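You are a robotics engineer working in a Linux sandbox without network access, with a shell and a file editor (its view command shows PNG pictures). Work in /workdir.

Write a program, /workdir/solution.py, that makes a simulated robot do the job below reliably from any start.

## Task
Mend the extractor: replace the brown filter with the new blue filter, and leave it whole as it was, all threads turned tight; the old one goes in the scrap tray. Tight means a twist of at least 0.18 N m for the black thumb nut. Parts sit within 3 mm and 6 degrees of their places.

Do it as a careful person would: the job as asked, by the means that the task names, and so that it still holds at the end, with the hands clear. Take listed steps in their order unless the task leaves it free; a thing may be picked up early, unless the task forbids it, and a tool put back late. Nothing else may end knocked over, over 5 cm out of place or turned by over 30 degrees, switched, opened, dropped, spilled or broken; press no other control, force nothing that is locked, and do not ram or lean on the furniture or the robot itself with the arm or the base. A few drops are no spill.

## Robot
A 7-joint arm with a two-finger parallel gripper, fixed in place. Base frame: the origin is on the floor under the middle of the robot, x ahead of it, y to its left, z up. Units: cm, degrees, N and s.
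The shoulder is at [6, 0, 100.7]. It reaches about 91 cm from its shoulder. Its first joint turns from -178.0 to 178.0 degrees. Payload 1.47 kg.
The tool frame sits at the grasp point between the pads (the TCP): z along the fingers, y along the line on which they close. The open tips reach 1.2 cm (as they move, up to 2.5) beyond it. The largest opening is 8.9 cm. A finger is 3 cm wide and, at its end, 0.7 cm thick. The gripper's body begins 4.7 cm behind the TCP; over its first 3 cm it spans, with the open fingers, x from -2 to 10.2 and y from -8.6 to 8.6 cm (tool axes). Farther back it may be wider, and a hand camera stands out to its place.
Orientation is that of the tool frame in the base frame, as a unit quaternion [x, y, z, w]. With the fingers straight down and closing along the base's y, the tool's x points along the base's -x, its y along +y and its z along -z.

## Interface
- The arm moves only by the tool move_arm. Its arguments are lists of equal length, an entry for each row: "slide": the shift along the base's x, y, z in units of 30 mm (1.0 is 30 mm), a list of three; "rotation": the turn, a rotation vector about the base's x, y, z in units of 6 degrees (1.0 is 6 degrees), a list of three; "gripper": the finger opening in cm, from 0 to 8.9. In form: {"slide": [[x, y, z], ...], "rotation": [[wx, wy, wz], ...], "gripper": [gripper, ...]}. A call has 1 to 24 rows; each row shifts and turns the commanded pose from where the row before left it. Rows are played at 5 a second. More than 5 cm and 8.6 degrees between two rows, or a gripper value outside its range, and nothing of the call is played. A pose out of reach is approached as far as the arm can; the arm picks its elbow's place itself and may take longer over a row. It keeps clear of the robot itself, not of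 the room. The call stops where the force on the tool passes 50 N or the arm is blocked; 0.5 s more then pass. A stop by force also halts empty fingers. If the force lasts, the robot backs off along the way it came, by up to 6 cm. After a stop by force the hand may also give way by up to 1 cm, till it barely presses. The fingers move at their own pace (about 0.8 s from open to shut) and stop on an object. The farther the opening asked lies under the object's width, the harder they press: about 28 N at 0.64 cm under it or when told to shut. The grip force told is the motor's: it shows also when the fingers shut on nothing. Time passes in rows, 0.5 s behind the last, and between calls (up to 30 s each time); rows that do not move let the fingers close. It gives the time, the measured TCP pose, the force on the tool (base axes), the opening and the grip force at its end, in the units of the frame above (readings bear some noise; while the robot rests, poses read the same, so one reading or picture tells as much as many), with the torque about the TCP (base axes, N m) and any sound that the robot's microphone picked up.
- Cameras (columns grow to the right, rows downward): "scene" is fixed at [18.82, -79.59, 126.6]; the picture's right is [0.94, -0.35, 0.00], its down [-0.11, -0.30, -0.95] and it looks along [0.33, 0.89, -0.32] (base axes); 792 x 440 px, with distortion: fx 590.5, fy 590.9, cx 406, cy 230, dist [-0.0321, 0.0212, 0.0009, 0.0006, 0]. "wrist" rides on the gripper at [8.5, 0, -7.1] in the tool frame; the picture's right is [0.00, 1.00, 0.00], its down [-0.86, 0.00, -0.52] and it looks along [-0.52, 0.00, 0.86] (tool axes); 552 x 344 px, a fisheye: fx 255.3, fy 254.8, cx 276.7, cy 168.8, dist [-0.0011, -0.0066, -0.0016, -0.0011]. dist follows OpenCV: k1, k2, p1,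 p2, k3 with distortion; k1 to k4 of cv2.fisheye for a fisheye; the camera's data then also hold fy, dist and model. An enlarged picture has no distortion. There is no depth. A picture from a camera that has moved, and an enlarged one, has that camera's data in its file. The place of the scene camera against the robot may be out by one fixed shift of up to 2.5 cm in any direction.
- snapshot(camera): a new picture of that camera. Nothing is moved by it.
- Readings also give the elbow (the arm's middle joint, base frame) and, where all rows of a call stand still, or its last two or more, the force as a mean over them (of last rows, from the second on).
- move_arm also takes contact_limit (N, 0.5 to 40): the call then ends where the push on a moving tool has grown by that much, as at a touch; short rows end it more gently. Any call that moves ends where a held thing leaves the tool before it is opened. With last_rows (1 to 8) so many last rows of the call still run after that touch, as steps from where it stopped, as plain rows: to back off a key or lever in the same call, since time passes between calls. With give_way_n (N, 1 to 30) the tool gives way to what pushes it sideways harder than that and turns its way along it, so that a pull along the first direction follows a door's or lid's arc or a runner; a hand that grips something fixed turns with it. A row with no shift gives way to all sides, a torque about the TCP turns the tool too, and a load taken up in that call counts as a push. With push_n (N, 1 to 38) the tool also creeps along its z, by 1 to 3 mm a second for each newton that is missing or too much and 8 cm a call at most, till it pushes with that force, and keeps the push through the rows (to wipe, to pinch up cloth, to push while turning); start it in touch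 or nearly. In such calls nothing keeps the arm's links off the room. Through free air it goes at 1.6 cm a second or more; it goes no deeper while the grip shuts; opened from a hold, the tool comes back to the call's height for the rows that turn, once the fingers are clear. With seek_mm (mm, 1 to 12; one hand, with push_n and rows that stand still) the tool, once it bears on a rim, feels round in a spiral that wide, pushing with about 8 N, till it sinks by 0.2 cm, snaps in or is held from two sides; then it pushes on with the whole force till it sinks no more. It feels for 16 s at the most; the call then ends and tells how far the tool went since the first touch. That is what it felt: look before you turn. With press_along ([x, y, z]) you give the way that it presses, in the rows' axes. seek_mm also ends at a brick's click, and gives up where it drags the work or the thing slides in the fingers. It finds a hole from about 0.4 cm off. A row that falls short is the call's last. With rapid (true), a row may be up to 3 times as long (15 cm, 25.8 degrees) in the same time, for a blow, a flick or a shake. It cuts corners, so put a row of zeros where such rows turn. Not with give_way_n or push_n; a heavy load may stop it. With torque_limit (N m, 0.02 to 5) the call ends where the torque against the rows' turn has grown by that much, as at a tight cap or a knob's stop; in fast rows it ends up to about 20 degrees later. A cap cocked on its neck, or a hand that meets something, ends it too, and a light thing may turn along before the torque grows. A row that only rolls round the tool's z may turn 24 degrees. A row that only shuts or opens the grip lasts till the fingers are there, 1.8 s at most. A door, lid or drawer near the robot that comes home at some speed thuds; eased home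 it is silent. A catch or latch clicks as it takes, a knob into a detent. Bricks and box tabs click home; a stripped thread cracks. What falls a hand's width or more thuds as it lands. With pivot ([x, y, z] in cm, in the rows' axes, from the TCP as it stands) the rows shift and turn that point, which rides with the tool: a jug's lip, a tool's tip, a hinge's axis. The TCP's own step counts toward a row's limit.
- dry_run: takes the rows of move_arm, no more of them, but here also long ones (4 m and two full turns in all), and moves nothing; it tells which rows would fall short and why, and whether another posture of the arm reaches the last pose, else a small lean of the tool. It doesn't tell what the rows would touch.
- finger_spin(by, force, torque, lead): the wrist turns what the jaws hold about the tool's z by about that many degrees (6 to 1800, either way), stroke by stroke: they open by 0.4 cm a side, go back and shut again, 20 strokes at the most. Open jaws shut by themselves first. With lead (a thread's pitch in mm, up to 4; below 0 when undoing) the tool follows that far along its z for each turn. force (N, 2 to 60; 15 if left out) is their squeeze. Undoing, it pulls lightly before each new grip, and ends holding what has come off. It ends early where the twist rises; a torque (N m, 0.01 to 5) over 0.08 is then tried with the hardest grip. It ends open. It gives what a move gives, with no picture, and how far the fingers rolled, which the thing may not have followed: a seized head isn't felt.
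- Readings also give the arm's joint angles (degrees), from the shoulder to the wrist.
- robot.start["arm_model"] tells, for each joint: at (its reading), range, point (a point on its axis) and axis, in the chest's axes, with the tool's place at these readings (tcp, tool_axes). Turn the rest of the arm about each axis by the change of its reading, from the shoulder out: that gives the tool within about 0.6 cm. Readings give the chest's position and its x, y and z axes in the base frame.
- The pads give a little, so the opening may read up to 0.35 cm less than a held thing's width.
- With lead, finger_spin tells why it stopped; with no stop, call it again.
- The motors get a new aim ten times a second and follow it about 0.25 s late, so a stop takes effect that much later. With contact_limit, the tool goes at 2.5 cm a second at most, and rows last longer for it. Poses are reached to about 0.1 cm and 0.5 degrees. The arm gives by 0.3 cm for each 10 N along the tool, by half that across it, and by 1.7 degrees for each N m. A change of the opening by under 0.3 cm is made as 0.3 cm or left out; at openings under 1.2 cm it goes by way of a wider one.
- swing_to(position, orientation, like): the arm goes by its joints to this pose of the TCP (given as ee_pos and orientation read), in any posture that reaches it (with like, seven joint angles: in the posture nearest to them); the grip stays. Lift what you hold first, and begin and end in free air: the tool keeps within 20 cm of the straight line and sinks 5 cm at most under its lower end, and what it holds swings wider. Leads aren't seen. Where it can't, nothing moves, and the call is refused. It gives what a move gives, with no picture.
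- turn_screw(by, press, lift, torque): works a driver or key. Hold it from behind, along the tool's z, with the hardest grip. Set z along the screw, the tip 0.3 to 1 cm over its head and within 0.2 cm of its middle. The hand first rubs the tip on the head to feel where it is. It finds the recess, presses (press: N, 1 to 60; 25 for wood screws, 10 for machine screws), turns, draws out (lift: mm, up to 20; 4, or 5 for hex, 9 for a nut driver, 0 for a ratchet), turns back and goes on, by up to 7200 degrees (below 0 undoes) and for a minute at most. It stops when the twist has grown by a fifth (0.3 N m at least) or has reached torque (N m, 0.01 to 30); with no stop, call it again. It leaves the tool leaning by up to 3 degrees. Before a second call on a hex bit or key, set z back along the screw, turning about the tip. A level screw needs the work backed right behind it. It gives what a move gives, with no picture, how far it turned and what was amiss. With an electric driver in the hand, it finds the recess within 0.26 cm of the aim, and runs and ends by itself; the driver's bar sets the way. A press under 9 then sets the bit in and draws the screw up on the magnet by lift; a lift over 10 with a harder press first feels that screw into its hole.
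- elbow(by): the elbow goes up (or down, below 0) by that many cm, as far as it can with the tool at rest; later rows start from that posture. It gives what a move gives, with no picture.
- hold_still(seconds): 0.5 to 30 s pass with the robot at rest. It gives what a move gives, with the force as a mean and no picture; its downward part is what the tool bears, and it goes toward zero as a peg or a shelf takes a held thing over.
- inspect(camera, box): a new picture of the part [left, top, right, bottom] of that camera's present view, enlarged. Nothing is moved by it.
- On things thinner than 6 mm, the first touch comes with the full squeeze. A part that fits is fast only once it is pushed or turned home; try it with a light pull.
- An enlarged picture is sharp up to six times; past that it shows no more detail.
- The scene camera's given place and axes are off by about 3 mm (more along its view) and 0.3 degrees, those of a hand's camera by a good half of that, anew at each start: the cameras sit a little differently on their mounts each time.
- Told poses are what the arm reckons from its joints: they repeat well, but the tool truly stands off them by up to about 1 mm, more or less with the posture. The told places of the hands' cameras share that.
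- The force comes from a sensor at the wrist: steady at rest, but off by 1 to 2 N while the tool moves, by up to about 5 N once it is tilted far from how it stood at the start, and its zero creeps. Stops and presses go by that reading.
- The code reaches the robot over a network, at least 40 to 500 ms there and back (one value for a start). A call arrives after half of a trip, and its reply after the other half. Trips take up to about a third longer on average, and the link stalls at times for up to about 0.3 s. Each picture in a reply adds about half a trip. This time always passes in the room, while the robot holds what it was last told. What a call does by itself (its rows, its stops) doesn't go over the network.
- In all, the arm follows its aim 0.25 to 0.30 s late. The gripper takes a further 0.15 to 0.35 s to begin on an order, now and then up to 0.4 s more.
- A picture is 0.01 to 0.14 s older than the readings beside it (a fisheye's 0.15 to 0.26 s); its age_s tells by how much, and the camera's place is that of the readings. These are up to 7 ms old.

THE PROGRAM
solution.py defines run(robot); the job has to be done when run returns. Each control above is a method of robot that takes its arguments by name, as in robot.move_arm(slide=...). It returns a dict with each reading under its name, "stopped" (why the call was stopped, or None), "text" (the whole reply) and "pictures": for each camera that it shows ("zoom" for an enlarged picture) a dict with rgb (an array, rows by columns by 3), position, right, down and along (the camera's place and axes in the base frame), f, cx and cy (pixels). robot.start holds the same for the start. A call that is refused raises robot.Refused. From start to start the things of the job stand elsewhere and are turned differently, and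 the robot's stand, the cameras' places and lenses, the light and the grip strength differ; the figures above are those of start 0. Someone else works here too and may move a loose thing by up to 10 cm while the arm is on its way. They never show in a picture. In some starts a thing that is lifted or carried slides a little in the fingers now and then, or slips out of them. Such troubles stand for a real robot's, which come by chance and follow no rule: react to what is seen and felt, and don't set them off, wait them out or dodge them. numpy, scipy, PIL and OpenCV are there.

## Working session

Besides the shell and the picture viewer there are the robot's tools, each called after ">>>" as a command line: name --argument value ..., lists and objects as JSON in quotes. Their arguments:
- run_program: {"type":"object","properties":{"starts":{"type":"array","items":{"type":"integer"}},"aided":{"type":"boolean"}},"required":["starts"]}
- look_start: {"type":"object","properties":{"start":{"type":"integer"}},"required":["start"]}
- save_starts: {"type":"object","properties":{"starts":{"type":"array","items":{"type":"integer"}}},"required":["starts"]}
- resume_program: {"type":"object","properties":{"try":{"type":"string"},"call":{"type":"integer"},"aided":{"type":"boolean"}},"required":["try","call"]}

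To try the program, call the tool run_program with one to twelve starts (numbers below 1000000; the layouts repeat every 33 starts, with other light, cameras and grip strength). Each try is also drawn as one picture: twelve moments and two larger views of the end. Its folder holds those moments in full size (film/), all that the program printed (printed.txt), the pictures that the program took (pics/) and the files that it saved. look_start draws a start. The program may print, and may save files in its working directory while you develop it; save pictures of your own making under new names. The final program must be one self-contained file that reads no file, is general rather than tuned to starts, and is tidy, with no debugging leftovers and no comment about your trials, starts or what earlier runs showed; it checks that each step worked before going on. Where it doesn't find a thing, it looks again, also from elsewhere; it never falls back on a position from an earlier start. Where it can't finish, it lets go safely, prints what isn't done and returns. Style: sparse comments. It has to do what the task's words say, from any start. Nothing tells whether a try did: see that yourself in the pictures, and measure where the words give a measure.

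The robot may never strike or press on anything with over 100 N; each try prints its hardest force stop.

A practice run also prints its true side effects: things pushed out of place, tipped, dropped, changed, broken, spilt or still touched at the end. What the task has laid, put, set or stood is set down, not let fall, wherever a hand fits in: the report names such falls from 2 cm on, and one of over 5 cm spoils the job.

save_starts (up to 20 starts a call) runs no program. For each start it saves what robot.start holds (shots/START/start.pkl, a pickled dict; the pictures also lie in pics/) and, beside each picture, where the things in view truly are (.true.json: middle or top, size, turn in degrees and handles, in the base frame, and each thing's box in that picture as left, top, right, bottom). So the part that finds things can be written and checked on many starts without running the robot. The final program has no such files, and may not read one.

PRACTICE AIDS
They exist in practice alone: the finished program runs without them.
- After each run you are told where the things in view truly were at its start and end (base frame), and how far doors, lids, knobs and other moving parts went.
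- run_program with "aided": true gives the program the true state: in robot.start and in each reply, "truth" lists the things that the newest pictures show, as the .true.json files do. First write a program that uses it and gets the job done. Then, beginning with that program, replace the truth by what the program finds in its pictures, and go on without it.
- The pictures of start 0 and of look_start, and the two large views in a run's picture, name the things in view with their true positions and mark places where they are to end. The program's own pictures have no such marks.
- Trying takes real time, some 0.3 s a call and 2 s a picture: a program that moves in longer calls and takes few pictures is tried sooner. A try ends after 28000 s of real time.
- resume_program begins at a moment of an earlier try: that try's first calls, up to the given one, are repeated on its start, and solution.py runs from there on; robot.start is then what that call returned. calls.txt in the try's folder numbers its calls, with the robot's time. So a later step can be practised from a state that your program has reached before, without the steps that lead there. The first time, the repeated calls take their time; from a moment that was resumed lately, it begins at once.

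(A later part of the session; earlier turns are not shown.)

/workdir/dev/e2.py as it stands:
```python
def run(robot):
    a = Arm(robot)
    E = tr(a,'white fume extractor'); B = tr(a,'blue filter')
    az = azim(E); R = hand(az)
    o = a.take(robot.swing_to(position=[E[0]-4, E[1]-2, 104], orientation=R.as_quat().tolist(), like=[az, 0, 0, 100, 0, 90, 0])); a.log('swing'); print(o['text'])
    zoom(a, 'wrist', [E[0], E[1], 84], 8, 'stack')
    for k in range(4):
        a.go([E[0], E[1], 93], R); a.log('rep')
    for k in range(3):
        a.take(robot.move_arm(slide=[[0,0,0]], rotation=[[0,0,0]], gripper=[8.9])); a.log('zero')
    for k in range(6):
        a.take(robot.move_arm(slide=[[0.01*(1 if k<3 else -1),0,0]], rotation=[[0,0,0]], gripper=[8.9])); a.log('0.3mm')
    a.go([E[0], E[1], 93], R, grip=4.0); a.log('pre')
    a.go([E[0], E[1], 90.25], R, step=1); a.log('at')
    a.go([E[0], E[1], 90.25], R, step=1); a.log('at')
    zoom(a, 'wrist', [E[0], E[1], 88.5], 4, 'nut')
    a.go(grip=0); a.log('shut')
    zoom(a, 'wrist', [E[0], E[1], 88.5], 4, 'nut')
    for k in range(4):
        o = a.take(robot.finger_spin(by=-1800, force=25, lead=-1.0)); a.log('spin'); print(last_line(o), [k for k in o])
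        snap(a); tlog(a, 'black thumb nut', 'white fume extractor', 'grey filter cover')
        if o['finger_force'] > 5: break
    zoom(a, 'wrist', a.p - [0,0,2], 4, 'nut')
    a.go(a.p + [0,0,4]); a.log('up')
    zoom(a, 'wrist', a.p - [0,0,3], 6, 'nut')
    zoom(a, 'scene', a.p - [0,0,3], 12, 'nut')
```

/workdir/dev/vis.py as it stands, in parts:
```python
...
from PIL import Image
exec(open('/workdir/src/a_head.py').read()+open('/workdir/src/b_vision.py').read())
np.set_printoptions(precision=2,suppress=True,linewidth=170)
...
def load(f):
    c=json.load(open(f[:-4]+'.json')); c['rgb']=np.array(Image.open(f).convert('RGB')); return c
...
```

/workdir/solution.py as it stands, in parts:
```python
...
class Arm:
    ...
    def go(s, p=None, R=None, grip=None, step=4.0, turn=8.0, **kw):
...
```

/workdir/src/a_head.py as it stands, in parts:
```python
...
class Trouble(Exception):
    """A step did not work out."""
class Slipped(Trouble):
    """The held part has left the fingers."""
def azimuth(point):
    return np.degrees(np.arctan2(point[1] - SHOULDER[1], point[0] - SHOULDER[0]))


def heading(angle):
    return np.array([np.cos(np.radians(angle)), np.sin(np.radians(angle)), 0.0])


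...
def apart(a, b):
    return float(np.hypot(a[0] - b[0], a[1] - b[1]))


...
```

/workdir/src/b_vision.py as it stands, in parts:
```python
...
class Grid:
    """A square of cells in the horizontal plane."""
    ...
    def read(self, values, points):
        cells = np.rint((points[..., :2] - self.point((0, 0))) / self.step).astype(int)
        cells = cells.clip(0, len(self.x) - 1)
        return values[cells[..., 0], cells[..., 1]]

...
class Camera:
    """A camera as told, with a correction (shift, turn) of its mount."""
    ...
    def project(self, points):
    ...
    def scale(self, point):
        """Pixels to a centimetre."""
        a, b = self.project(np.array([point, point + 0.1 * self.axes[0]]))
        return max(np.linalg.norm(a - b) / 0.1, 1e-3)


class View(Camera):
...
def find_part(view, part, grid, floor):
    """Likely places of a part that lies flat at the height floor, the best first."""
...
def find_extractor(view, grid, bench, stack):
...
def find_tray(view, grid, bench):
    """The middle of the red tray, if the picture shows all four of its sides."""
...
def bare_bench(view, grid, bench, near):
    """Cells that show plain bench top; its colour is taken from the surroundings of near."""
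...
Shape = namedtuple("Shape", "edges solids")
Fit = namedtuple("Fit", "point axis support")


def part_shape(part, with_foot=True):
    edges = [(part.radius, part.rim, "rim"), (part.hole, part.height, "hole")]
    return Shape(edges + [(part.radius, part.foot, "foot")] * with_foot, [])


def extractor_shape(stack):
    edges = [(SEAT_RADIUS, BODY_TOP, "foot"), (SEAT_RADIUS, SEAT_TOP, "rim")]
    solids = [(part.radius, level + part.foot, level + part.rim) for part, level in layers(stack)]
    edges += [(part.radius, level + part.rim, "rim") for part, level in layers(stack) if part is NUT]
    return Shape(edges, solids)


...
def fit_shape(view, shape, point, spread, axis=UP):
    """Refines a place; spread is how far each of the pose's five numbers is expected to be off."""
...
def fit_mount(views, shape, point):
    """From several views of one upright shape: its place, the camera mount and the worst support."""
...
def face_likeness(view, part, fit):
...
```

```bash
cd /workdir && cat > src/c_arm.py <<'EOF'


# ---------------------------------------------------------------- the arm

def hand(yaw, tilt=0.0):
    """Fingers down and leaning forward by tilt, with the camera toward yaw."""
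    return Rotation.from_euler("ZYX", [yaw, -tilt, 180], degrees=True)


def tip_reach(width):
    return np.interp(width, [0, 3, 4, 5.6, 6.5, 7.5, 8.9], [2.44, 2.5, 2.43, 2.2, 2.02, 1.76, 1.23])


def stretch(place, pose):
    """How far the wrist is from the shoulder."""
    axis = pose.apply(UP)
    flange = place - 24.7 * axis - SHOULDER
    along = flange @ axis
    return np.hypot(np.linalg.norm(flange - along * axis) - 7.6, along)


def grasp_offset(part, yaw, tilt):
    """From the middle of a part's underside to the TCP that holds it."""
    tip, sin, cos = tip_reach(2 * part.radius), np.sin(np.radians(tilt)), np.cos(np.radians(tilt))
    return (part.bite + tip * cos + 1.5 * sin) * UP - max(tip * sin - 1.5 * cos - 0.2, 0) * heading(yaw)


def hand_points(width):
    """Points on the fingers, the camera, the palm and the wrist, in the tool frame."""
    side = [(x, width / 2 + out, z) for x in (-1.5, 0, 1.5)
            for out, z in ((0.5, tip_reach(width)), (1.8, 0), (3.2, -2.5))]
    side += [(x, y, -4.7) for x, y in ((-2, 4), (2, 4), (-2, 8.6), (2, 8.6), (7, 2), (10.2, 1), (10.2, 3))]
    side += [(x, y, z) for x, y in ((-5.5, 1), (-4, 4), (0, 5.5), (4, 4), (5.5, 1))
             for z in (-10, -14, -18, -22, -26, -30)]
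    return np.vstack([side, np.array(side) * [1, -1, 1]])


class Arm:
    """The robot's controls with its latest readings."""

    def __init__(self, robot):
        self.robot = robot
        self.mount = np.zeros(6)
        self.held_width = None
        self.note(robot.start)
        self.grip = min(self.width, 8.9)
        self.lens = robot.start["pictures"]["wrist"], self.place, self.pose

    def note(self, reply):
        self.place = np.array(reply["ee_pos"], float)
        self.pose = Rotation.from_quat(reply["orientation"])
        self.force = np.array(reply["contact_force"], float)
        self.twist = self.pose.apply(UP) @ reply["wrist_torque"]
        self.width, self.joints = reply["width"], reply["joint angles"]

    def call(self, control, **arguments):
        """Tells why the call was stopped, if it was."""
        try:
            reply = getattr(self.robot, control)(**arguments)
        except self.robot.Refused as refusal:
            raise Trouble(f"{control} was refused: {refusal}") from refusal
        self.note(reply)
        if self.held_width and self.width < self.held_width - 0.7:
            self.held_width = None
            raise Slipped("the part slipped out of the fingers")
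        return reply["stopped"]

    def play(self, shift, turn, count, **options):
        """Spreads a shift and a turn over rows, and lets the arm come to rest."""
        rows = [(np.asarray(shift) / count / 3, np.asarray(turn) / count / 6)] * count
        rows.append((np.zeros(3), np.zeros(3)))
        for first in range(0, len(rows), 24):
            slides, turns = np.array(rows[first:first + 24]).transpose(1, 0, 2).tolist()
            stopped = self.call("move_arm", slide=slides, rotation=turns,
                                gripper=[self.grip] * len(slides), **options)
            if stopped:
                return stopped
        return None

    def feel(self, place, pose=None, step=0.5, **options):
        """Goes toward a pose; tells why it stopped short, if it did."""
        turn = np.zeros(3) if pose is None else (pose * self.pose.inv()).as_rotvec(degrees=True)
        rows = max(np.linalg.norm(place - self.place) / step, np.linalg.norm(turn) / 8, 1)
        return self.play(place - self.place, turn, int(np.ceil(rows)), **options)

    def move(self, place, pose=None, step=3.0, **options):
        stopped = self.feel(place, pose, step, **options)
        if stopped or np.linalg.norm(place - self.place) > 1.0:
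            raise Trouble(f"the hand did not get to {place.round(1)}: {stopped or 'out of reach'}")

    def align(self, place, pose):
        for _ in range(3):
            self.move(place, pose, step=2.0)
            if np.linalg.norm(place - self.place) < 0.08 and (pose * self.pose.inv()).magnitude() < 0.012:
                return

    def roll(self, angle, step=20, **options):
        rows = max(int(np.ceil(abs(angle) / step)), 1)
        return self.play(np.zeros(3), angle * self.pose.apply(UP), rows, **options)

    def press(self, force, rows=4, **options):
        return self.play(np.zeros(3), np.zeros(3), rows, push_n=force, press_along=[0, 0, -1], **options)

    def open(self, width):
        self.held_width = None
        if abs(min(width, 8.9) - self.grip) > 0.1:
            self.grip = min(float(width), 8.9)
            self.play(np.zeros(3), np.zeros(3), 1)

    def close(self, width):
        self.grip = 0.0
        self.play(np.zeros(3), np.zeros(3), 2)
        if abs(self.width - width) > 0.35:
            raise Trouble(f"the fingers closed to {self.width} cm instead of {width:.1f}")
        self.held_width = self.width

    def swing(self, place, pose):
        stopped = self.call("swing_to", position=place.tolist(), orientation=pose.as_quat().tolist(),
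                            like=[float(azimuth(place)), 0, 0, 100, 0, 60, 0])
        if stopped:
            raise Trouble(f"the swing was stopped: {stopped}")

    def camera(self):
        data, place, pose = self.lens
        turn = self.pose * pose.inv()
        moved = {key: turn.apply(np.array(data[key])) for key in ("right", "down", "along")}
        moved["position"] = self.place + turn.apply(data["position"] - place)
        return Camera({**data, **moved}, self.mount)

    def look(self, point=None, reach=5.0):
        """The hand camera's picture, enlarged around the point if one is given and in view."""
        if point is not None:
            camera = self.camera()
            height, width = camera.data["rgb"].shape[:2]
            middle, half = camera.project(point), reach * camera.scale(point)
            box = np.r_[middle - half, middle + half].clip(0, [width, height] * 2).astype(int)
            if min(box[2:] - box[:2]) > 20:
                reply = self.robot.inspect(camera="wrist", box=box.tolist())
                return View(reply["pictures"]["zoom"], self.mount)
        return View(self.robot.snapshot(camera="wrist")["pictures"]["wrist"], self.mount)
EOF
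cat > src/d_job.py <<'EOF'


# ---------------------------------------------------------------- the job

class Job:
    def __init__(self, robot):
        self.arm = Arm(robot)
        self.bench = USUAL_BENCH
        self.rod = self.tray = None
        self.stack = [BROWN, PAPER, FELT, COVER, NUT]
        self.loose = {}
        self.held = None
        self.hold = None
        self.tilt = 0
        self.map = Grid((45, 15), 80, 0.5)
        self.bare = np.zeros(self.map.x.shape, bool)
        self.tall = np.zeros(self.map.x.shape)

    # ---- room to move

    def heights(self, points, skip):
        """How high things stand at these points, leaving out the parts in skip."""
        things = [(self.rod, 1.42 * BODY_HALF, BODY_TOP)]
        things += [(place, part.radius + 0.5, part.height + 0.5)
                   for part, place in self.loose.items() if part not in skip]
        if apart(points.mean(0), self.rod) > 0 and "rod" not in skip:
            things.append((self.rod, 4.5, ROD_TOP + 2))
        height = self.map.read(self.tall, points)
        for middle, radius, top in things:
            away = np.hypot(*(points[:, :2] - middle[:2]).T)
            height = np.maximum(height, top * np.clip(1 + (radius - away) / 1.5, 0, 1))
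        return self.bench + height

    def awkwardness(self, place, pose, width, skip):
        points = place + pose.apply(hand_points(width))
        reach = stretch(place, pose)
        return (5 * np.maximum(self.heights(points, skip) - points[:, 2], 0).sum()
                + 30 * max(reach - 63.4, 0) + max(26 - reach, 0))

    def best_hand(self, point, tilts, places, width, skip, shunned=()):
        """The yaw and tilt that suit best; places(yaw, tilt) lists where the TCP has to go."""
        def cost(choice):
            yaw, tilt = choice
            return (((yaw - azimuth(point)) / 50) ** 2 + abs(tilt - tilts[0]) / 8
                    + sum(20 * np.cos(np.radians(yaw - bad)) ** 6 for bad in shunned)
                    + sum(self.awkwardness(place, hand(yaw, tilt), width, skip) for place in places(yaw, tilt)))

        return min(((azimuth(point) + off, tilt) for off in range(-80, 81, 10) for tilt in tilts), key=cost)

    def overhead(self, place, pose):
        """Above the place and clear of the rod."""
        for rise in (5.5, 5.0, 4.5, 4.1, 3.8):
            high = at(place, self.bench + ROD_TOP + rise)
            if stretch(high, pose) < 63.8:
                break
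        return high

    def rise(self):
        arm = self.arm
        high = self.overhead(arm.place, arm.pose)
        if arm.place[2] < high[2] - 0.5:
            arm.move(high, step=2.0)

    def travel(self, place, pose):
        arm = self.arm
        if apart(place, arm.place) > 2 or (pose * arm.pose.inv()).magnitude() > 0.3:
            self.rise()
            high = self.overhead(place, pose)
            arm.move(at(place, max(place[2], high[2])), pose)
            if abs(arm.joints[2]) > 25:
                arm.call("elbow", by=10)
        near = at(place, max(place[2], min(arm.place[2], self.bench + 13)))
        if np.linalg.norm(near - arm.place) > 0.3:
            arm.move(near, pose, step=2.0)
        if near[2] > place[2]:
            arm.move(place, pose, contact_limit=6)

    def lookout(self, point):
        """A wide view straight down on the point."""
        yaw = azimuth(point)
        place = at(SHOULDER, self.bench + 33) + np.clip(apart(point, SHOULDER) - 6, 42, 62) * heading(yaw)
        self.travel(place, hand(yaw, 30))
        return self.arm.look()

    def sweep(self):
        """Wide views of the bench, one after another."""
        for yaw in (55, 20, -15, -50, 0, 40, 85):
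            place = at(SHOULDER, self.bench + 38) + 54 * heading(yaw)
            self.arm.move(place, hand(yaw, 30), step=4.5)
            yield self.arm.look(), place + 8 * heading(yaw)

    # ---- getting to know the bench

    def survey(self):
        arm = self.arm
        arm.open(8.9)
        arm.swing(at(SHOULDER, self.bench + 38) + 54 * heading(55), hand(55, 30))
        views, extractors, blues = [], [], []
        for view, middle in self.sweep():
            views.append(view)
            grid = Grid(middle, 36, 0.3)
            extractors += find_extractor(view, grid, self.bench, self.stack)
            blues += find_part(view, BLUE, grid, self.bench + TRAY_FLOOR)
            if self.tray is None:
                self.tray = find_tray(view, grid, self.bench)
            sure = all(max((score for _, score in found), default=0) > 0.5 for found in (extractors, blues))
            if sure and self.tray is not None and len(views) >= 3:
                break
        if not extractors or not blues or self.tray is None:
            raise Trouble("the extractor, the blue filter and the scrap tray were not all found")
        self.rod = at(max(extractors, key=lambda found: found[1])[0], self.bench)
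        self.loose[BLUE] = at(max(blues, key=lambda found: found[1])[0], self.bench + TRAY_FLOOR)
        views.append(self.lookout(self.rod))
        self.chart(views)

    def chart(self, views):
        """Marks the bare bench, and takes whatever else stands on it to be tall."""
        grid = self.map
        self.bare = sum(bare_bench(view, grid, self.bench, self.rod).astype(int) for view in views) >= 2
        low = self.bare | (grid.away(self.rod) < 10.5)
        for middle in (self.tray, self.loose[BLUE]):
            low |= grid.away(middle) < 11
        sector = np.rint(azimuth((grid.x, grid.y)) / 2).astype(int) + 90
        front = np.full(181, 50.0)
        np.minimum.at(front, sector[low], grid.away(SHOULDER)[low])
        low |= grid.away(SHOULDER) < front[sector] + 2
        self.tall = maximum_filter(np.minimum(2.2 * grid.step * distance_transform_edt(~low), 28), 5)

    def calibrate(self):
        """Finds how the hand camera sits on its mount, from views all round the stack."""
        arm = self.arm
        yaw = azimuth(self.rod)
        views = []
        for off, tilt in ((0, 30), (-85, 0), (0, 0), (85, 0)):
            pose = hand(yaw + off, tilt)
            self.travel(self.overhead(self.rod, pose), pose)
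            views.append(arm.look(self.rod + 11.5 * UP, 6.5))
            if len(views) == 1:
                found = find_extractor(views[0], Grid(self.rod, 9, 0.15), self.bench, self.stack)
                if not found or found[0][1] < 0.45:
                    raise Trouble("the extractor is not where it was seen")
                self.rod = at(found[0][0], self.bench)
        shape = extractor_shape(self.stack)
        rod, mount, _ = fit_mount(views, shape, self.rod)
        if min(fit_shape(View(view.data, mount), shape, rod, STANDING).support for view in views) < 0.5:
            raise Trouble("the views of the extractor do not agree")
        arm.mount, self.rod, self.bench = mount, rod, rod[2]

    # ---- looking

    def level(self, part):
        """Where the part's underside belongs on the rod."""
        below = [other for other in self.stack if other is not part]
        return self.rod + (SEAT_TOP + sum(other.height for other in below)) * UP

    def standoff(self, yaw, tilt):
        """From the rod to a place where a held part does not hide the seat."""
        eye = hand(0, tilt).apply([8.5, 0, -7.1])
        shadow = max(eye[0] + (3.2 - eye[0]) * (eye[2] + 14.5) / (eye[2] + below) for below in (0, 3))
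        return -max(shadow + SEAT_RADIUS, 4.5) * heading(yaw)

    def measure_rod(self, yaw, tilt):
        """Measures the extractor afresh, for it stands loose; ends near it."""
        arm, pose = self.arm, hand(yaw, tilt)
        shape = extractor_shape(self.stack)
        for _ in range(3):
            back = self.standoff(yaw, tilt) if self.held else 0
            self.travel(self.overhead(self.rod + back, pose), pose)
            view = arm.look(self.rod + 9 * UP, 7.5)
            fit = fit_shape(view, shape, self.rod, STANDING)
            if fit.support > 0.6:
                self.rod = at(fit.point, self.bench)
                return view
            found = find_extractor(view, Grid(self.rod, 5, 0.1), self.bench, self.stack)
            if not found or found[0][1] < 0.45:
                found = find_extractor(self.lookout(self.rod), Grid(self.rod, 18, 0.2), self.bench, self.stack)
            if found:
                self.rod = at(found[0][0], self.bench)
        raise Trouble("the extractor was not found again")

    def sits(self, view, part):
        """Whether the view shows the part in its place on the rod."""
        fit = fit_shape(view, part_shape(part, with_foot=False), self.level(part), [0.1, 0.1, 0.3, 2, 2])
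        return (fit.support > 0.55 and np.linalg.norm(fit.point - self.level(part)) < 0.25
                and fit.axis[2] > np.cos(np.radians(5)) and face_likeness(view, part, fit) > 0.4)

    def spot(self, view, part, near, reach):
        """The part's fit, if the view shows it lying within reach of near."""
        fits = []
        for floor in {round(near[2], 1), round(self.bench + 0.2, 1)}:
            for point, _ in find_part(view, part, Grid(near, reach + part.radius + 2, 0.12), floor):
                fit = fit_shape(view, part_shape(part), at(point, floor), [1, 1, 0.3, 3, 3])
                if fit.support > 0.65 and face_likeness(view, part, fit) > 0.4:
                    fits.append(fit)
        return max(fits, key=lambda fit: fit.support, default=None)

    def search(self, part):
        """Looks for a loose part around its last place, then all over the bench."""
        def wide_views():
            yield self.lookout(self.loose[part]), self.loose[part]
            yield from self.sweep()

        for view, middle in wide_views():
            for point, _ in find_part(view, part, Grid(middle, 32, 0.2), self.bench + 0.2):
                guess = at(point, self.bench + 0.2)
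                fit = self.spot(self.arm.look(guess, 7), part, guess, 2)
                if fit:
                    self.loose[part] = fit.point
                    return
        raise Trouble(f"the {part.name} was not found")

    def gauge(self):
        """Measures how the held part lies in the fingers."""
        arm, part = self.arm, self.held
        point, axis = arm.place + arm.pose.apply(self.hold.point), arm.pose.apply(self.hold.axis)
        view = arm.look(point + 0.5 * part.height * axis, part.radius + 2.2)
        best = None
        for x, z in [(0, 0)] + [(x, z) for x in (0, -0.5, 0.5) for z in (0.5, 1.0, 0, -0.4)]:
            fit = fit_shape(view, part_shape(part), point + arm.pose.apply([x, 0, z]), [0.5, 0.5, 0.5, 3, 3], axis)
            if best is None or fit.support > best.support:
                best = fit
            if best.support > 0.8:
                break
        if best.support < 0.55:
            raise Trouble(f"the {part.name} is not seen well in the fingers")
        inward = arm.pose.inv()
        self.hold = Fit(inward.apply(best.point - arm.place), inward.apply(best.axis), best.support)

    def carry_pose(self, yaw):
        """The hand's pose that has the held part level, and the way from the TCP to its underside."""
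        x, _, z = self.hold.axis
        tilt = np.degrees(np.arctan2(x, -z))
        pose = hand(yaw, tilt if abs(tilt - self.tilt) > 2 else self.tilt)
        return pose, pose.apply(self.hold.point)

    # ---- taking

    def tilts(self, part):
        """Only a leaning hand reaches down past the rod to the lowest filter."""
        if part in (BROWN, BLUE):
            return 36, 40, 45, 50, 55, 60
        return (0,) if part is NUT else (0, 5, 10, 15)

    def reach_for(self, part, foot, yaw, tilt):
        """Lowers the open fingers round the part; tells whether they got there."""
        arm = self.arm
        place = foot + grasp_offset(part, yaw, tilt)
        arm.align(at(place, arm.place[2]), hand(yaw, tilt))
        if arm.feel(place, contact_limit=3.5):
            if arm.place[2] - place[2] > part.rim - part.bite - 1.0:
                arm.move(arm.place + 4 * UP)
                return False
            arm.move(arm.place + 0.15 * UP)
        return True

    def seize(self, part, foot, tilt):
        arm = self.arm
        arm.close(2 * part.radius - 0.08)
        point = arm.pose.inv().apply(foot - arm.place) * [1, 0, 1]
        self.held, self.tilt, self.hold = part, tilt, Fit(point, arm.pose.inv().apply(UP), 1.0)

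    def pick_up(self, part):
        arm = self.arm
        opening = 2 * part.radius + 1.7
        shunned = []
        for _ in range(6):
            foot = self.loose[part]
            yaw, tilt = self.best_hand(foot, self.tilts(part), lambda *way: [foot + grasp_offset(part, *way)],
                                       opening, [part], shunned)
            arm.open(opening)
            self.travel(foot + grasp_offset(part, yaw, tilt) + (part.height + 2.5) * UP, hand(yaw, tilt))
            fit = self.spot(arm.look(foot + part.height * UP, part.radius + 2.5), part, foot, 2)
            if fit is None:
                self.search(part)
                continue
            self.loose[part] = fit.point
            if apart(fit.point, foot) > 1.5:
                continue
            if self.reach_for(part, fit.point, yaw, tilt):
                self.seize(part, fit.point, tilt)
                arm.move(arm.place + 4 * UP, step=1.5)
                return
            shunned.append(yaw)
        raise Trouble(f"the fingers did not get round the {part.name}")

    def rod_hand(self, part, tilts):
        def places(yaw, tilt):
            high = self.overhead(self.rod, hand(yaw, tilt))
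            return [self.level(part) + grasp_offset(part, yaw, tilt), high, high + self.standoff(yaw, tilt)]

        return self.best_hand(self.rod, tilts, places, 2 * part.radius + 1.7, ["rod", part])

    def take_off(self, part):
        arm = self.arm
        yaw, tilt = self.rod_hand(part, self.tilts(part))
        arm.open(2 * part.radius + 1.7)
        if not self.sits(self.measure_rod(yaw, tilt), part):
            raise Trouble(f"the {part.name} is not on top of the stack")
        if not self.reach_for(part, self.level(part), yaw, tilt):
            raise Trouble(f"the fingers did not get round the {part.name}")
        if part is NUT:
            self.unscrew()
        self.seize(part, arm.place - grasp_offset(part, yaw, tilt) if part is NUT else self.level(part), tilt)
        for _ in range(4):
            under = arm.place + arm.pose.apply(self.hold.point)
            arm.feel(arm.place + max(self.bench + ROD_TOP + 0.9 - under[2], 0) * UP, contact_limit=10)
            if part is NUT:
                arm.roll(-arm.joints[6])
            self.gauge()
            if (arm.place + arm.pose.apply(self.hold.point))[2] > self.bench + ROD_TOP + 0.4:
                self.stack.remove(part)
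                return
        raise Trouble(f"the {part.name} did not come off the rod")

    def unscrew(self):
        arm = self.arm
        for _ in range(6):
            stopped = arm.call("finger_spin", by=-1800, force=25, lead=-PITCH_MM)
            if arm.width < 2 * NUT.radius + 0.1 and "come off" in (stopped or ""):
                return
        raise Trouble("the nut did not come off its thread")

    # ---- putting

    def let_go(self):
        arm, part = self.arm, self.held
        arm.open(2 * part.radius + 1.5)
        self.held = None

    def set_down(self, point):
        """Stands the held part at the point; tells whether nothing was in the way."""
        arm, part = self.arm, self.held
        yaw, _ = self.best_hand(point, [self.tilt], lambda *way: [point + grasp_offset(part, *way)],
                                2 * part.radius + 1.5, [part])
        pose, offset = self.carry_pose(yaw)
        self.travel(point - offset + 4 * UP, pose)
        self.gauge()
        pose, offset = self.carry_pose(yaw)
        place = point - offset
        if not arm.feel(place + 0.8 * UP, pose, contact_limit=4):
            arm.feel(place - 0.8 * UP, step=0.2, contact_limit=3)
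        if arm.place[2] > place[2] + 0.7:
            arm.move(arm.place + 4 * UP)
            return False
        self.loose[part] = arm.place + offset
        self.let_go()
        arm.move(arm.place + (part.height + 2.5) * UP, step=1.5)
        return True

    def free_spot(self, part):
        grid = self.map
        room = grid.step * distance_transform_edt(self.bare)
        room = np.minimum(room, grid.away(self.rod) - 1.42 * BODY_HALF - 1)
        room = np.minimum(room, grid.away(self.tray) - 0.71 * TRAY_SIDE)
        for other, place in self.loose.items():
            if other is not part:
                room = np.minimum(room, grid.away(place) - other.radius)
        reach = grid.away(SHOULDER)
        cost = (0.2 * grid.away(self.rod) + np.maximum(9 - room, 0) ** 2 / 2
                + np.maximum(abs(reach - 48) - 12, 0) + 0.5 * maximum_filter(self.tall, 49))
        cell = np.unravel_index(np.where(room > part.radius + 1.5, cost, np.inf).argmin(), cost.shape)
        if room[cell] <= part.radius + 1.5:
            raise Trouble("there is no free place on the bench")
        return at(grid.point(cell), self.bench)

    def park(self, part):
        for _ in range(4):
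            spot = self.free_spot(part)
            if self.set_down(spot):
                return
            self.bare &= self.map.away(spot) > 4
        raise Trouble(f"the {part.name} could not be set down")

    def find_scrap_tray(self):
        def views():
            yield self.lookout(self.tray + (9 if self.held else 0) * heading(azimuth(self.tray) - 90)[:2]), self.tray
            yield from self.sweep()

        for view, middle in views():
            tray = find_tray(view, Grid(middle, 36, 0.3), self.bench)
            if tray is not None:
                self.tray = tray
                return
        raise Trouble("the scrap tray was not found")

    def scrap(self, part):
        for _ in range(3):
            self.find_scrap_tray()
            if self.set_down(at(self.tray, self.bench + TRAY_FLOOR)):
                self.check_scrapped()
                return
        raise Trouble(f"the {part.name} could not be set down in the tray")

    def check_scrapped(self):
        self.find_scrap_tray()
        middle = at(self.tray, self.bench + TRAY_FLOOR)
        fit = self.spot(self.arm.look(middle, 9), BROWN, middle, 6)
        if fit is None or apart(fit.point, middle) > 5:
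            raise Trouble("the brown filter is not in the scrap tray")
        self.loose[BROWN] = fit.point

    def over_rod(self, part):
        """Brings the held part level and in line, just above the rod."""
        yaw, tilt = self.rod_hand(part, [self.tilt])
        self.measure_rod(yaw, tilt)
        self.gauge()
        pose, offset = self.carry_pose(yaw)
        place = self.rod + (ROD_TOP + 0.5) * UP - offset
        self.arm.move(at(place, max(self.arm.place[2], place[2] + 0.3)), pose)
        self.arm.align(place, pose)
        return yaw, place

    def thread(self, part):
        """Slides the held part down the rod onto the stack."""
        arm = self.arm
        yaw, start = self.over_rod(part)
        depth = self.bench + ROD_TOP + 0.5 - self.level(part)[2]

        def gone():
            return start[2] - arm.place[2]

        arm.feel(start - min(1.6, depth) * UP, step=0.2, contact_limit=3)
        if gone() < 1.0:
            arm.press(6, seek_mm=5)
        if gone() < 1.0:
            arm.move(at(arm.place, start[2] + 0.5))
            raise Trouble(f"the {part.name} did not go onto the rod")
        self.stack.append(part)
        del self.loose[part]
        if gone() < depth - 0.7:
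            arm.feel(at(arm.place, start[2] - depth + 0.5), contact_limit=5)
        for _ in range(3):
            if gone() < depth - 0.7:
                arm.press(6, rows=12, give_way_n=2)
        if gone() < depth - 0.1:
            arm.feel(at(arm.place, start[2] - depth - 0.5), step=0.2, contact_limit=4)
        self.let_go()
        if not self.sits(self.measure_from_above(yaw), part):
            raise Trouble(f"the {part.name} does not sit on the stack")

    def measure_from_above(self, yaw):
        self.rise()
        return self.measure_rod(yaw, self.tilt)

    def screw_on(self, part):
        arm = self.arm
        yaw, start = self.over_rod(part)
        arm.feel(start - 1.2 * UP, step=0.15, contact_limit=3)
        arm.held_width = self.held = None
        self.stack.append(part)
        del self.loose[part]
        for _ in range(5):
            stopped = arm.call("finger_spin", by=1800, force=25, torque=0.26, lead=PITCH_MM)
            if stopped:
                break
        arm.grip = 4.7
        self.rise()
        arm.roll(-arm.joints[6])
        if not self.sits(self.measure_rod(yaw, 0), part):
            raise Trouble("the nut does not sit on the cover")

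    # ---- the steps

    def shift(self, part, put):
        if part in self.stack:
            self.take_off(part)
        else:
            self.pick_up(part)
        put(part)

    def mend(self):
        self.survey()
        self.calibrate()
        for part in (NUT, COVER, FELT, PAPER):
            self.shift(part, self.park)
        self.shift(BROWN, self.scrap)
        for part in (BLUE, PAPER, FELT, COVER):
            self.shift(part, self.thread)
        self.shift(NUT, self.screw_on)
        self.lookout(self.rod)


def run(robot):
    Job(robot).mend()
EOF
python3 - <<'EOF'
p='/workdir/src/b_vision.py'; s=open(p).read()
s=s.replace('''Fit = namedtuple("Fit", "point axis support")
''','''Fit = namedtuple("Fit", "point axis support")
STANDING = [1, 1, 0.02, 0.01, 0.01]
''')
open(p,'w').write(s)
EOF
cat > dev/harness.py <<'EOF'


# ======== development harness (not part of the final program) ========
import builtins as _b, functools as _ft, pickle as _pk, traceback as _tb, time as _tm
_log = open('log.txt', 'w'); _depth = [0]; _truth = {}; _now = [0]; _job = [None]; _ncall = [0]
np.set_printoptions(precision=2, suppress=True, linewidth=200)
def _say(*a): _b.print('%6.1f ' % _now[0] + '  ' * _depth[0] + ' '.join(str(x) for x in a), file=_log, flush=True)
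def print(*a): _say('PRINT', *a); _b.print(*a)
_NAMES = {'thumb nut': 'black thumb nut', 'cover': 'grey filter cover', 'felt filter': 'green felt filter', 'paper filter': 'pleated paper filter', 'brown filter': 'brown filter', 'blue filter': 'blue filter'}
def _short(x):
    if isinstance(x, Part): return x.name
    if isinstance(x, Fit): return 'Fit(%s lean %.1f sup %.2f)' % (x.point, np.degrees(np.arccos(min(1, abs(x.axis[2])))), x.support)
    if isinstance(x, Rotation): return 'R%s' % x.as_euler('ZYX', degrees=True).round(0)
    if isinstance(x, (View, Grid, Shape)): return type(x).__name__
    if isinstance(x, (float, np.floating)): return '%.2f' % x
    if isinstance(x, (list, tuple)): return '[' + ' '.join(_short(y) for y in x) + ']'
    if callable(x): return getattr(x, '__name__', 'f')
    return str(x)
class _Robot:
    def __init__(s, r): s._r = r; s.start = r.start; s.Refused = r.Refused; s._see(r.start)
    def _see(s, o):
        tr = o.get('truth') or []
        if isinstance(tr, dict): tr = tr.get('things', [])
        for t in tr:
            c = np.array(t.get('centre', t.get('top')), float); old = _truth.get(t['name'])
            if old is None or np.linalg.norm(old[0] - c) > 0.05 or abs(old[1] - (t.get('tilt') or 0)) > 0.5:
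                _say('      TRUE', t['name'], c, 'yaw', t.get('yaw'), 'tilt', t.get('tilt'))
            _truth[t['name']] = c, t.get('tilt') or 0
    def __getattr__(s, name):
        def f(**kw):
            _pk.dump(_state(), open('state%03d.pkl' % _ncall[0], 'wb')) if _mark[0] else None; _mark[0] = False
            o = getattr(s._r, name)(**kw); _ncall[0] += 1; _now[0] = o.get('time_s', _now[0])
            opts = {k: v for k, v in kw.items() if k not in ('slide', 'rotation', 'gripper', 'position', 'orientation', 'like', 'camera', 'press_along')}
            if 'ee_pos' in o:
                e = Rotation.from_quat(o['orientation']).as_euler('ZYX', degrees=True)
                _say('#%d' % _ncall[0], name[:4], opts or '', np.array(o['ee_pos']), 'y%.0f t%.1f' % (e[0], -e[1]), 'F', o['contact_force'], 'Tz', o['wrist_torque'][2], 'w', o['width'], 'j3/7', o['joint angles'][2], o['joint angles'][6], ('STOP ' + o['stopped'][:150].split('; the commanded')[0]) if o['stopped'] else '')
                if name == 'finger_spin' or 'torque_limit' in kw or 'sound' in o: _say('     TEXT', [l for l in o['text'].split('\n') if not l.startswith(('time_s', 'ee_pos', 'orient', 'contact_f', 'width', 'joint', 'elbow', 'chest'))])
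            else: _say('#%d' % _ncall[0], name, opts)
            s._see(o); return o
        return f
_mark = [False]
def _state():
    j = _job[0]; d = {k: v for k, v in j.__dict__.items() if k != 'arm'}
    def plain(v):
        if isinstance(v, Part): return ('Part', v.name)
        if isinstance(v, Fit): return ('Fit', tuple(v))
        if isinstance(v, list): return [plain(x) for x in v]
        if isinstance(v, dict): return {plain(k): plain(x) for k, x in v.items()}
        return v
    d = {k: plain(v) for k, v in d.items() if not isinstance(v, Grid)}
    data, place, pose = j.arm.lens
    d['_arm'] = dict(mount=j.arm.mount, grip=j.arm.grip, held_width=j.arm.held_width)
    for k in ('bare', 'tall'): d[k] = d[k].astype(np.float16) if k == 'tall' else d[k]
    return d
def _trace(owner, name):
    f = getattr(owner, name) if owner else globals()[name]
    @_ft.wraps(f)
    def g(*a, **k):
        if owner and name not in _QUIET: _say('>', name, *[_short(x) for x in a[1:]]); _depth[0] += 1
        if name in _MARKS: _mark[0] = True
        t = _tm.process_time()
        try: r = f(*a, **k)
        except Trouble as e:
            if owner and name not in _QUIET: _depth[0] -= 1
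            if not getattr(e, 'said', 0): _say('! TROUBLE in', name, e); e.said = 1
            raise
        if owner and name not in _QUIET: _depth[0] -= 1
        if r is not None and not isinstance(r, View): _say('<', name, _short(r), '(%.1fs)' % (_tm.process_time() - t) if _tm.process_time() - t > 1 else '')
        if name in ('measure_rod', 'calibrate'): _say('  rod', a[0].rod, 'mount', a[0].arm.mount if name == 'calibrate' else '')
        if name == 'gauge': h = a[0].hold; _say('  hold', h.point, h.axis, 'world', a[0].arm.place + a[0].arm.pose.apply(h.point))
        if name == 'chart':
            j = a[0]; cv2.imwrite('map.png', cv2.resize(np.dstack([j.bare * 120, j.bare * 120, j.tall * 9]).astype(np.uint8)[::-1, ::-1], None, fx=2, fy=2))
        return r
    setattr(owner, name, g) if owner else globals().__setitem__(name, g)
_QUIET = {'best_hand', 'sits', 'spot', 'free_spot'}; _MARKS = {'shift', 'screw_on', 'tighten', 'recover'}
_SKIP = {'heights', 'awkwardness', 'overhead', 'level', 'standoff', 'tilts', 'sweep', 'carry_pose', 'rise', 'travel', 'rod_hand', 'let_go', 'seize', 'mend'}
for _n, _f in list(Job.__dict__.items()):
    if callable(_f) and not _n.startswith('_') and _n not in _SKIP: _trace(Job, _n)
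for _n in ('fit_shape', 'find_extractor', 'find_tray', 'find_part', 'face_likeness'): _trace(None, _n)
_init = Job.__init__
def _init2(self, robot): _init(self, robot); _job[0] = self
Job.__init__ = _init2
_run = run
def _restore(robot, path):
    d = _pk.load(open(path, 'rb')); parts = {p.name: p for p in (NUT, COVER, FELT, PAPER, BROWN, BLUE)}
    def live(v):
        if isinstance(v, tuple) and v and isinstance(v[0], str) and v[0] == 'Part': return parts[v[1]]
        if isinstance(v, tuple) and v and isinstance(v[0], str) and v[0] == 'Fit': return Fit(*v[1])
        if isinstance(v, list): return [live(x) for x in v]
        if isinstance(v, dict): return {live(k): live(x) for k, x in v.items()}
        return v
    start = {**robot.hold_still(seconds=0.5)}; start['pictures'] = robot.snapshot(camera='wrist')['pictures']; robot.start = start
    j = Job(robot); j.arm.__dict__.update(d.pop('_arm')); j.__dict__.update({k: live(v) for k, v in d.items()}); j.tall = j.tall.astype(float)
    return j
def run(robot):
    t = _tm.time(); robot = _Robot(robot)
    try:
        if 'resumed' in globals(): resumed(robot)
        else: _run(robot)
    except Exception: _say(_tb.format_exc()); _b.print(_tb.format_exc()[-400:])
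    _b.print('calls', _ncall[0], 'sim', _now[0], 'real', round(_tm.time() - t))
EOF
cat > dev/build.sh <<'EOF'
#!/bin/bash
# build.sh final | dev [extra.py]
cd /workdir
if [ "$1" = final ]; then cat src/*.py > solution.py; else cat src/*.py dev/harness.py $2 > solution.py; fi
python3 -m py_compile solution.py && rm -rf __pycache__; python3 -m pyflakes solution.py 2>/dev/null | head
EOF
chmod +x dev/build.sh; dev/build.sh dev; wc -l solution.py
```

```text
1096 solution.py
```

>>> run_program --starts '[0]' --aided true

```text
start 0: the program ran to its end; ended at 337 s after 97 calls; force stops 0; side effects: none; picture: runs/009_start0/film.png
truly, at the start (base frame, cm): white fume extractor middle [57.5, 25.5, 81.3], turned -56.0 degrees; blue filter middle [49.8, 61.9, 75.7], turned -83.0 degrees; pleated paper filter middle [57.5, 25.5, 83.4], turned -56.0 degrees; green felt filter middle [57.5, 25.5, 85.4], turned -56.0 degrees; grey filter cover middle [57.5, 25.5, 86.7], turned -56.0 degrees; black thumb nut middle [57.5, 25.5, 88.1], turned -56.0 degrees; brown filter middle [57.5, 25.5, 80.9], turned -56.0 degrees; scrap tray top [53.8, 4.7, 74.4], turned -107.0 degrees
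truly, at the end (base frame, cm): white fume extractor middle [57.5, 25.5, 81.3], turned -56.0 degrees; blue filter middle [49.8, 61.9, 75.7], turned -83.0 degrees; pleated paper filter middle [65.5, -11.6, 75.2], turned -93.0 degrees; green felt filter middle [41.0, 28.0, 74.8], turned -43.0 degrees; grey filter cover middle [49.0, 41.4, 74.5], turned -38.0 degrees; black thumb nut middle [40.1, 18.6, 74.8], turned 133.0 degrees; brown filter middle [57.5, 25.5, 80.9], turned -56.0 degrees; scrap tray top [53.8, 4.7, 74.4], turned -107.0 degrees; extractor leaflet middle [83.7, 29.6, 87.3], turned -73.0 degrees; scrap tray middle [53.8, 4.7, 75.2], turned -107.0 degrees; spares tray middle [49.8, 61.9, 74.6], turned -83.0 degrees
^^^^^^^
  File "solution.py", line 808, in take_off
    if not self.sits(self.measure_rod(yaw, tilt), part):
                     ~~~~~~~~~~~~~~~~^^^^^^^^^^^
  File "solution.py", line 1057, in g
    try: r = f(*a, **k)
             ~^^^^^^^^^
  File "solution.py", line 690, in measure_rod
    raise Trouble("the extractor was not found again")
<run_path>.Trouble: the extractor was not found again

calls 97 sim 336.6 real 379
```

```bash
cd /workdir && wc -l runs/009_start0/log.txt && head -75 runs/009_start0/log.txt | cut -c1-200; echo ...; grep -n 'take_off brown' runs/009_start0/log.txt; sed -n '/take_off brown/,$p' runs/009_start0/log.txt | cut -c1-200 | head -40
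```

```text
504 runs/009_start0/log.txt
   0.0       TRUE white fume extractor [57.5 25.5 81.3] yaw -56.0 tilt 0
   0.0       TRUE blue filter [49.8 61.9 75.7] yaw -83.0 tilt 0
   0.0       TRUE pleated paper filter [57.5 25.5 83.4] yaw -56.0 tilt 0
   0.0       TRUE green felt filter [57.5 25.5 85.4] yaw -56.0 tilt 0
   0.0       TRUE grey filter cover [57.5 25.5 86.7] yaw -56.0 tilt 0
   0.0       TRUE black thumb nut [57.5 25.5 88.1] yaw -56.0 tilt 0
   0.0       TRUE brown filter [57.5 25.5 80.9] yaw -56.0 tilt 0
   0.0       TRUE scrap tray [53.8  4.7 74.4] yaw -107.0 tilt None
   0.0 > survey
   3.0   #1 swin  [ 36.98  44.27 111.97] y55 t30.2 F [0.3, 0.6, 0.7] Tz -0.01 w 8.88 j3/7 0.4 0.4 
   3.0         TRUE spares tray [49.8 61.9 74.6] yaw -83.0 tilt 0
   4.0   #2 move  [ 36.98  44.16 112.  ] y55 t30.0 F [0.5, 0.7, 0.5] Tz 0.0 w 8.88 j3/7 0.2 -0.1 
   4.0   #3 snapshot {}
   4.0   < find_extractor [[[57.76 25.59] 0.62] [[46.96 58.29] 0.37]] 
   4.0   < find_part [[[49.66 62.19] 0.97]] 
   7.1   #4 move  [ 56.72  18.49 112.06] y20 t29.9 F [0.2, 0.6, -0.1] Tz -0.05 w 8.88 j3/7 -14.3 2.4 
   7.1         TRUE scrap tray [53.8  4.7 75.2] yaw -107.0 tilt 0
   7.1         TRUE extractor leaflet [83.7 29.6 87.3] yaw -73.0 tilt 0
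   7.1   #5 snapshot {}
   7.1         TRUE scrap tray [53.8  4.7 74.4] yaw -107.0 tilt None
   7.1         TRUE scrap tray [53.8  4.7 75.2] yaw -107.0 tilt 0
   7.1   < find_extractor [[[57.66 25.71] 0.81] [[78.06 23.31] 0.38] [[81.66 12.51] 0.32]] 
   7.1   < find_part [] 
   7.1   < find_tray [53.93  4.88] 
   9.9   #6 move  [ 58.16 -13.99 111.98] y-15 t29.7 F [-0.5, 0.6, -0.7] Tz -0.04 w 8.88 j3/7 -31.2 6.4 
   9.9         TRUE scrap tray [53.8  4.7 74.4] yaw -107.0 tilt None
   9.9         TRUE scrap tray [53.8  4.7 75.2] yaw -107.0 tilt 0
   9.9   #7 snapshot {}
   9.9         TRUE scrap tray [53.8  4.7 74.4] yaw -107.0 tilt None
   9.9         TRUE scrap tray [53.8  4.7 75.2] yaw -107.0 tilt 0
   9.9   < find_extractor [[[84.79 14.55] 0.27] [[81.79 14.85] 0.27]] 
   9.9   < find_part [] 
   9.9   > lookout [57.66 25.71 74.  ]
  13.7     #8 move  [ 52.29  23.15 107.02] y26 t30.2 F [0.2, 0.6, 0.0] Tz -0.04 w 8.88 j3/7 -11.4 4.1 
  13.7           TRUE scrap tray [53.8  4.7 74.4] yaw -107.0 tilt None
  13.7           TRUE scrap tray [53.8  4.7 75.2] yaw -107.0 tilt 0
  13.7     #9 snapshot {}
  13.7           TRUE scrap tray [53.8  4.7 74.4] yaw -107.0 tilt None
  13.7           TRUE scrap tray [53.8  4.7 75.2] yaw -107.0 tilt 0
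  13.7   > chart [View View View View]
  13.7 > calibrate
  15.8   #10 move  [57.62 25.63 93.99] y27 t29.9 F [0.3, 0.4, 0.1] Tz -0.02 w 8.88 j3/7 -11.7 -3.5 
  15.8         TRUE scrap tray [53.8  4.7 74.4] yaw -107.0 tilt None
  15.8         TRUE scrap tray [53.8  4.7 75.2] yaw -107.0 tilt 0
  15.8   #11 inspect {'box': [188, 127, 361, 300]}
  15.8         TRUE scrap tray [53.8  4.7 74.4] yaw -107.0 tilt None
  15.8         TRUE scrap tray [53.8  4.7 75.2] yaw -107.0 tilt 0
  15.8   < find_extractor [[[57.51 25.71] 0.67]] 
  19.3   #12 move  [57.58 25.77 93.96] y-59 t-0.1 F [-0.1, 0.0, 0.2] Tz 0.0 w 8.88 j3/7 -23.6 78.8 
  19.3         TRUE scrap tray [53.8  4.7 74.4] yaw -107.0 tilt None
  19.3         TRUE scrap tray [53.8  4.7 75.2] yaw -107.0 tilt 0
  19.3   #13 inspect {'box': [182, 64, 370, 251]}
  19.3         TRUE scrap tray [53.8  4.7 74.4] yaw -107.0 tilt None
  19.3         TRUE scrap tray [53.8  4.7 75.2] yaw -107.0 tilt 0
  22.4   #14 move  [57.47 25.68 94.  ] y26 t0.0 F [-0.1, -0.3, 0.1] Tz 0.0 w 8.88 j3/7 -10.1 -2.3 
  22.4         TRUE scrap tray [53.8  4.7 74.4] yaw -107.0 tilt None
  22.4         TRUE scrap tray [53.8  4.7 75.2] yaw -107.0 tilt 0
  22.4   #15 inspect {'box': [181, 63, 368, 251]}
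  22.4         TRUE scrap tray [53.8  4.7 74.4] yaw -107.0 tilt None
  22.4         TRUE scrap tray [53.8  4.7 75.2] yaw -107.0 tilt 0
  25.6   #16 move  [57.42 25.67 94.  ] y112 t0.2 F [0.1, 0.2, 0.0] Tz 0.01 w 8.88 j3/7 0.2 -85.1 
  25.6         TRUE scrap tray [53.8  4.7 74.4] yaw -107.0 tilt None
  25.6         TRUE scrap tray [53.8  4.7 75.2] yaw -107.0 tilt 0
  25.6   #17 inspect {'box': [184, 64, 371, 251]}
  25.6         TRUE scrap tray [53.8  4.7 74.4] yaw -107.0 tilt None
  25.6         TRUE scrap tray [53.8  4.7 75.2] yaw -107.0 tilt 0
  25.6   < fit_shape Fit([57.49 25.57 73.97] lean 0.0 sup 0.97) 
  25.6   < fit_shape Fit([57.52 25.53 73.96] lean 0.0 sup 0.90) 
  25.6   < fit_shape Fit([57.51 25.56 73.97] lean 0.0 sup 0.92) 
  25.6   < fit_shape Fit([57.54 25.55 73.96] lean 0.0 sup 0.88) 
  25.6   rod [57.52 25.55 73.96] mount [ 0.1  -0.02  0.28  0.01 -0.02  0.03]
  25.6 > shift thumb nut park
  25.6   > take_off thumb nut
  25.6     < best_hand [26.38 0] 
  27.9     #18 move  [57.43 25.63 93.98] y112 t0.2 F [0.2, 0.1, -0.1] Tz 0.01 w 4.72 j3/7 0.2 -85.1 
...
448: 329.3   > take_off brown filter
 329.3   > take_off brown filter
 329.3     < best_hand [26.37 36] 
 331.0     #92 move  [ 65.57 -11.6   81.37] y-11 t-0.5 F [0.0, -0.2, -0.5] Tz 0.01 w 7.36 j3/7 -1.5 -0.5 
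 331.0           TRUE scrap tray [53.8  4.7 74.4] yaw -107.0 tilt None
 331.0           TRUE scrap tray [53.8  4.7 75.2] yaw -107.0 tilt 0
 331.0     > measure_rod 26.37 36
 333.2       #93 move  [ 65.55 -11.56  94.04] y-11 t-0.4 F [0.1, -0.3, -0.5] Tz -0.01 w 7.36 j3/7 -1.8 -0.3 
 333.2             TRUE scrap tray [53.8  4.7 74.4] yaw -107.0 tilt None
 333.2             TRUE scrap tray [53.8  4.7 75.2] yaw -107.0 tilt 0
 336.6       #94 move  [57.44 25.52 93.9 ] y27 t36.0 F [0.6, 0.5, -0.3] Tz -0.04 w 7.36 j3/7 14.3 4.7 
 336.6             TRUE scrap tray [53.8  4.7 74.4] yaw -107.0 tilt None
 336.6             TRUE scrap tray [53.8  4.7 75.2] yaw -107.0 tilt 0
 336.6       #95 inspect {'box': [184, 133, 363, 311]}
 336.6             TRUE scrap tray [53.8  4.7 74.4] yaw -107.0 tilt None
 336.6             TRUE scrap tray [53.8  4.7 75.2] yaw -107.0 tilt 0
 336.6       < fit_shape Fit([57.55 25.54 73.96] lean 0.0 sup 0.58) 
 336.6       < find_extractor [[[57.61 25.44] 0.70]] 
 336.6       #96 inspect {'box': [186, 132, 365, 311]}
 336.6             TRUE scrap tray [53.8  4.7 74.4] yaw -107.0 tilt None
 336.6             TRUE scrap tray [53.8  4.7 75.2] yaw -107.0 tilt 0
 336.6       < fit_shape Fit([57.54 25.5  73.96] lean 0.0 sup 0.58) 
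 336.6       < find_extractor [[[57.51 25.54] 0.71]] 
 336.6       #97 inspect {'box': [184, 133, 363, 311]}
 336.6             TRUE scrap tray [53.8  4.7 74.4] yaw -107.0 tilt None
 336.6             TRUE scrap tray [53.8  4.7 75.2] yaw -107.0 tilt 0
 336.6       < fit_shape Fit([57.53 25.57 73.96] lean 0.0 sup 0.58) 
 336.6       < find_extractor [[[57.51 25.54] 0.71]] 
 336.6     ! TROUBLE in measure_rod the extractor was not found again
 336.6 Traceback (most recent call last):
  File "solution.py", line 1094, in run
    else: _run(robot)
          ~~~~^^^^^^^
  File "solution.py", line 995, in run
    Job(robot).mend()
    ~~~~~~~~~~~~~~~^^
  File "solution.py", line 987, in mend
    self.shift(BROWN, self.scrap)
    ~~~~~~~~~~^^^^^^^^^^^^^^^^^^^
  File "solution.py", line 1057, in g
    try: r = f(*a, **k)
```

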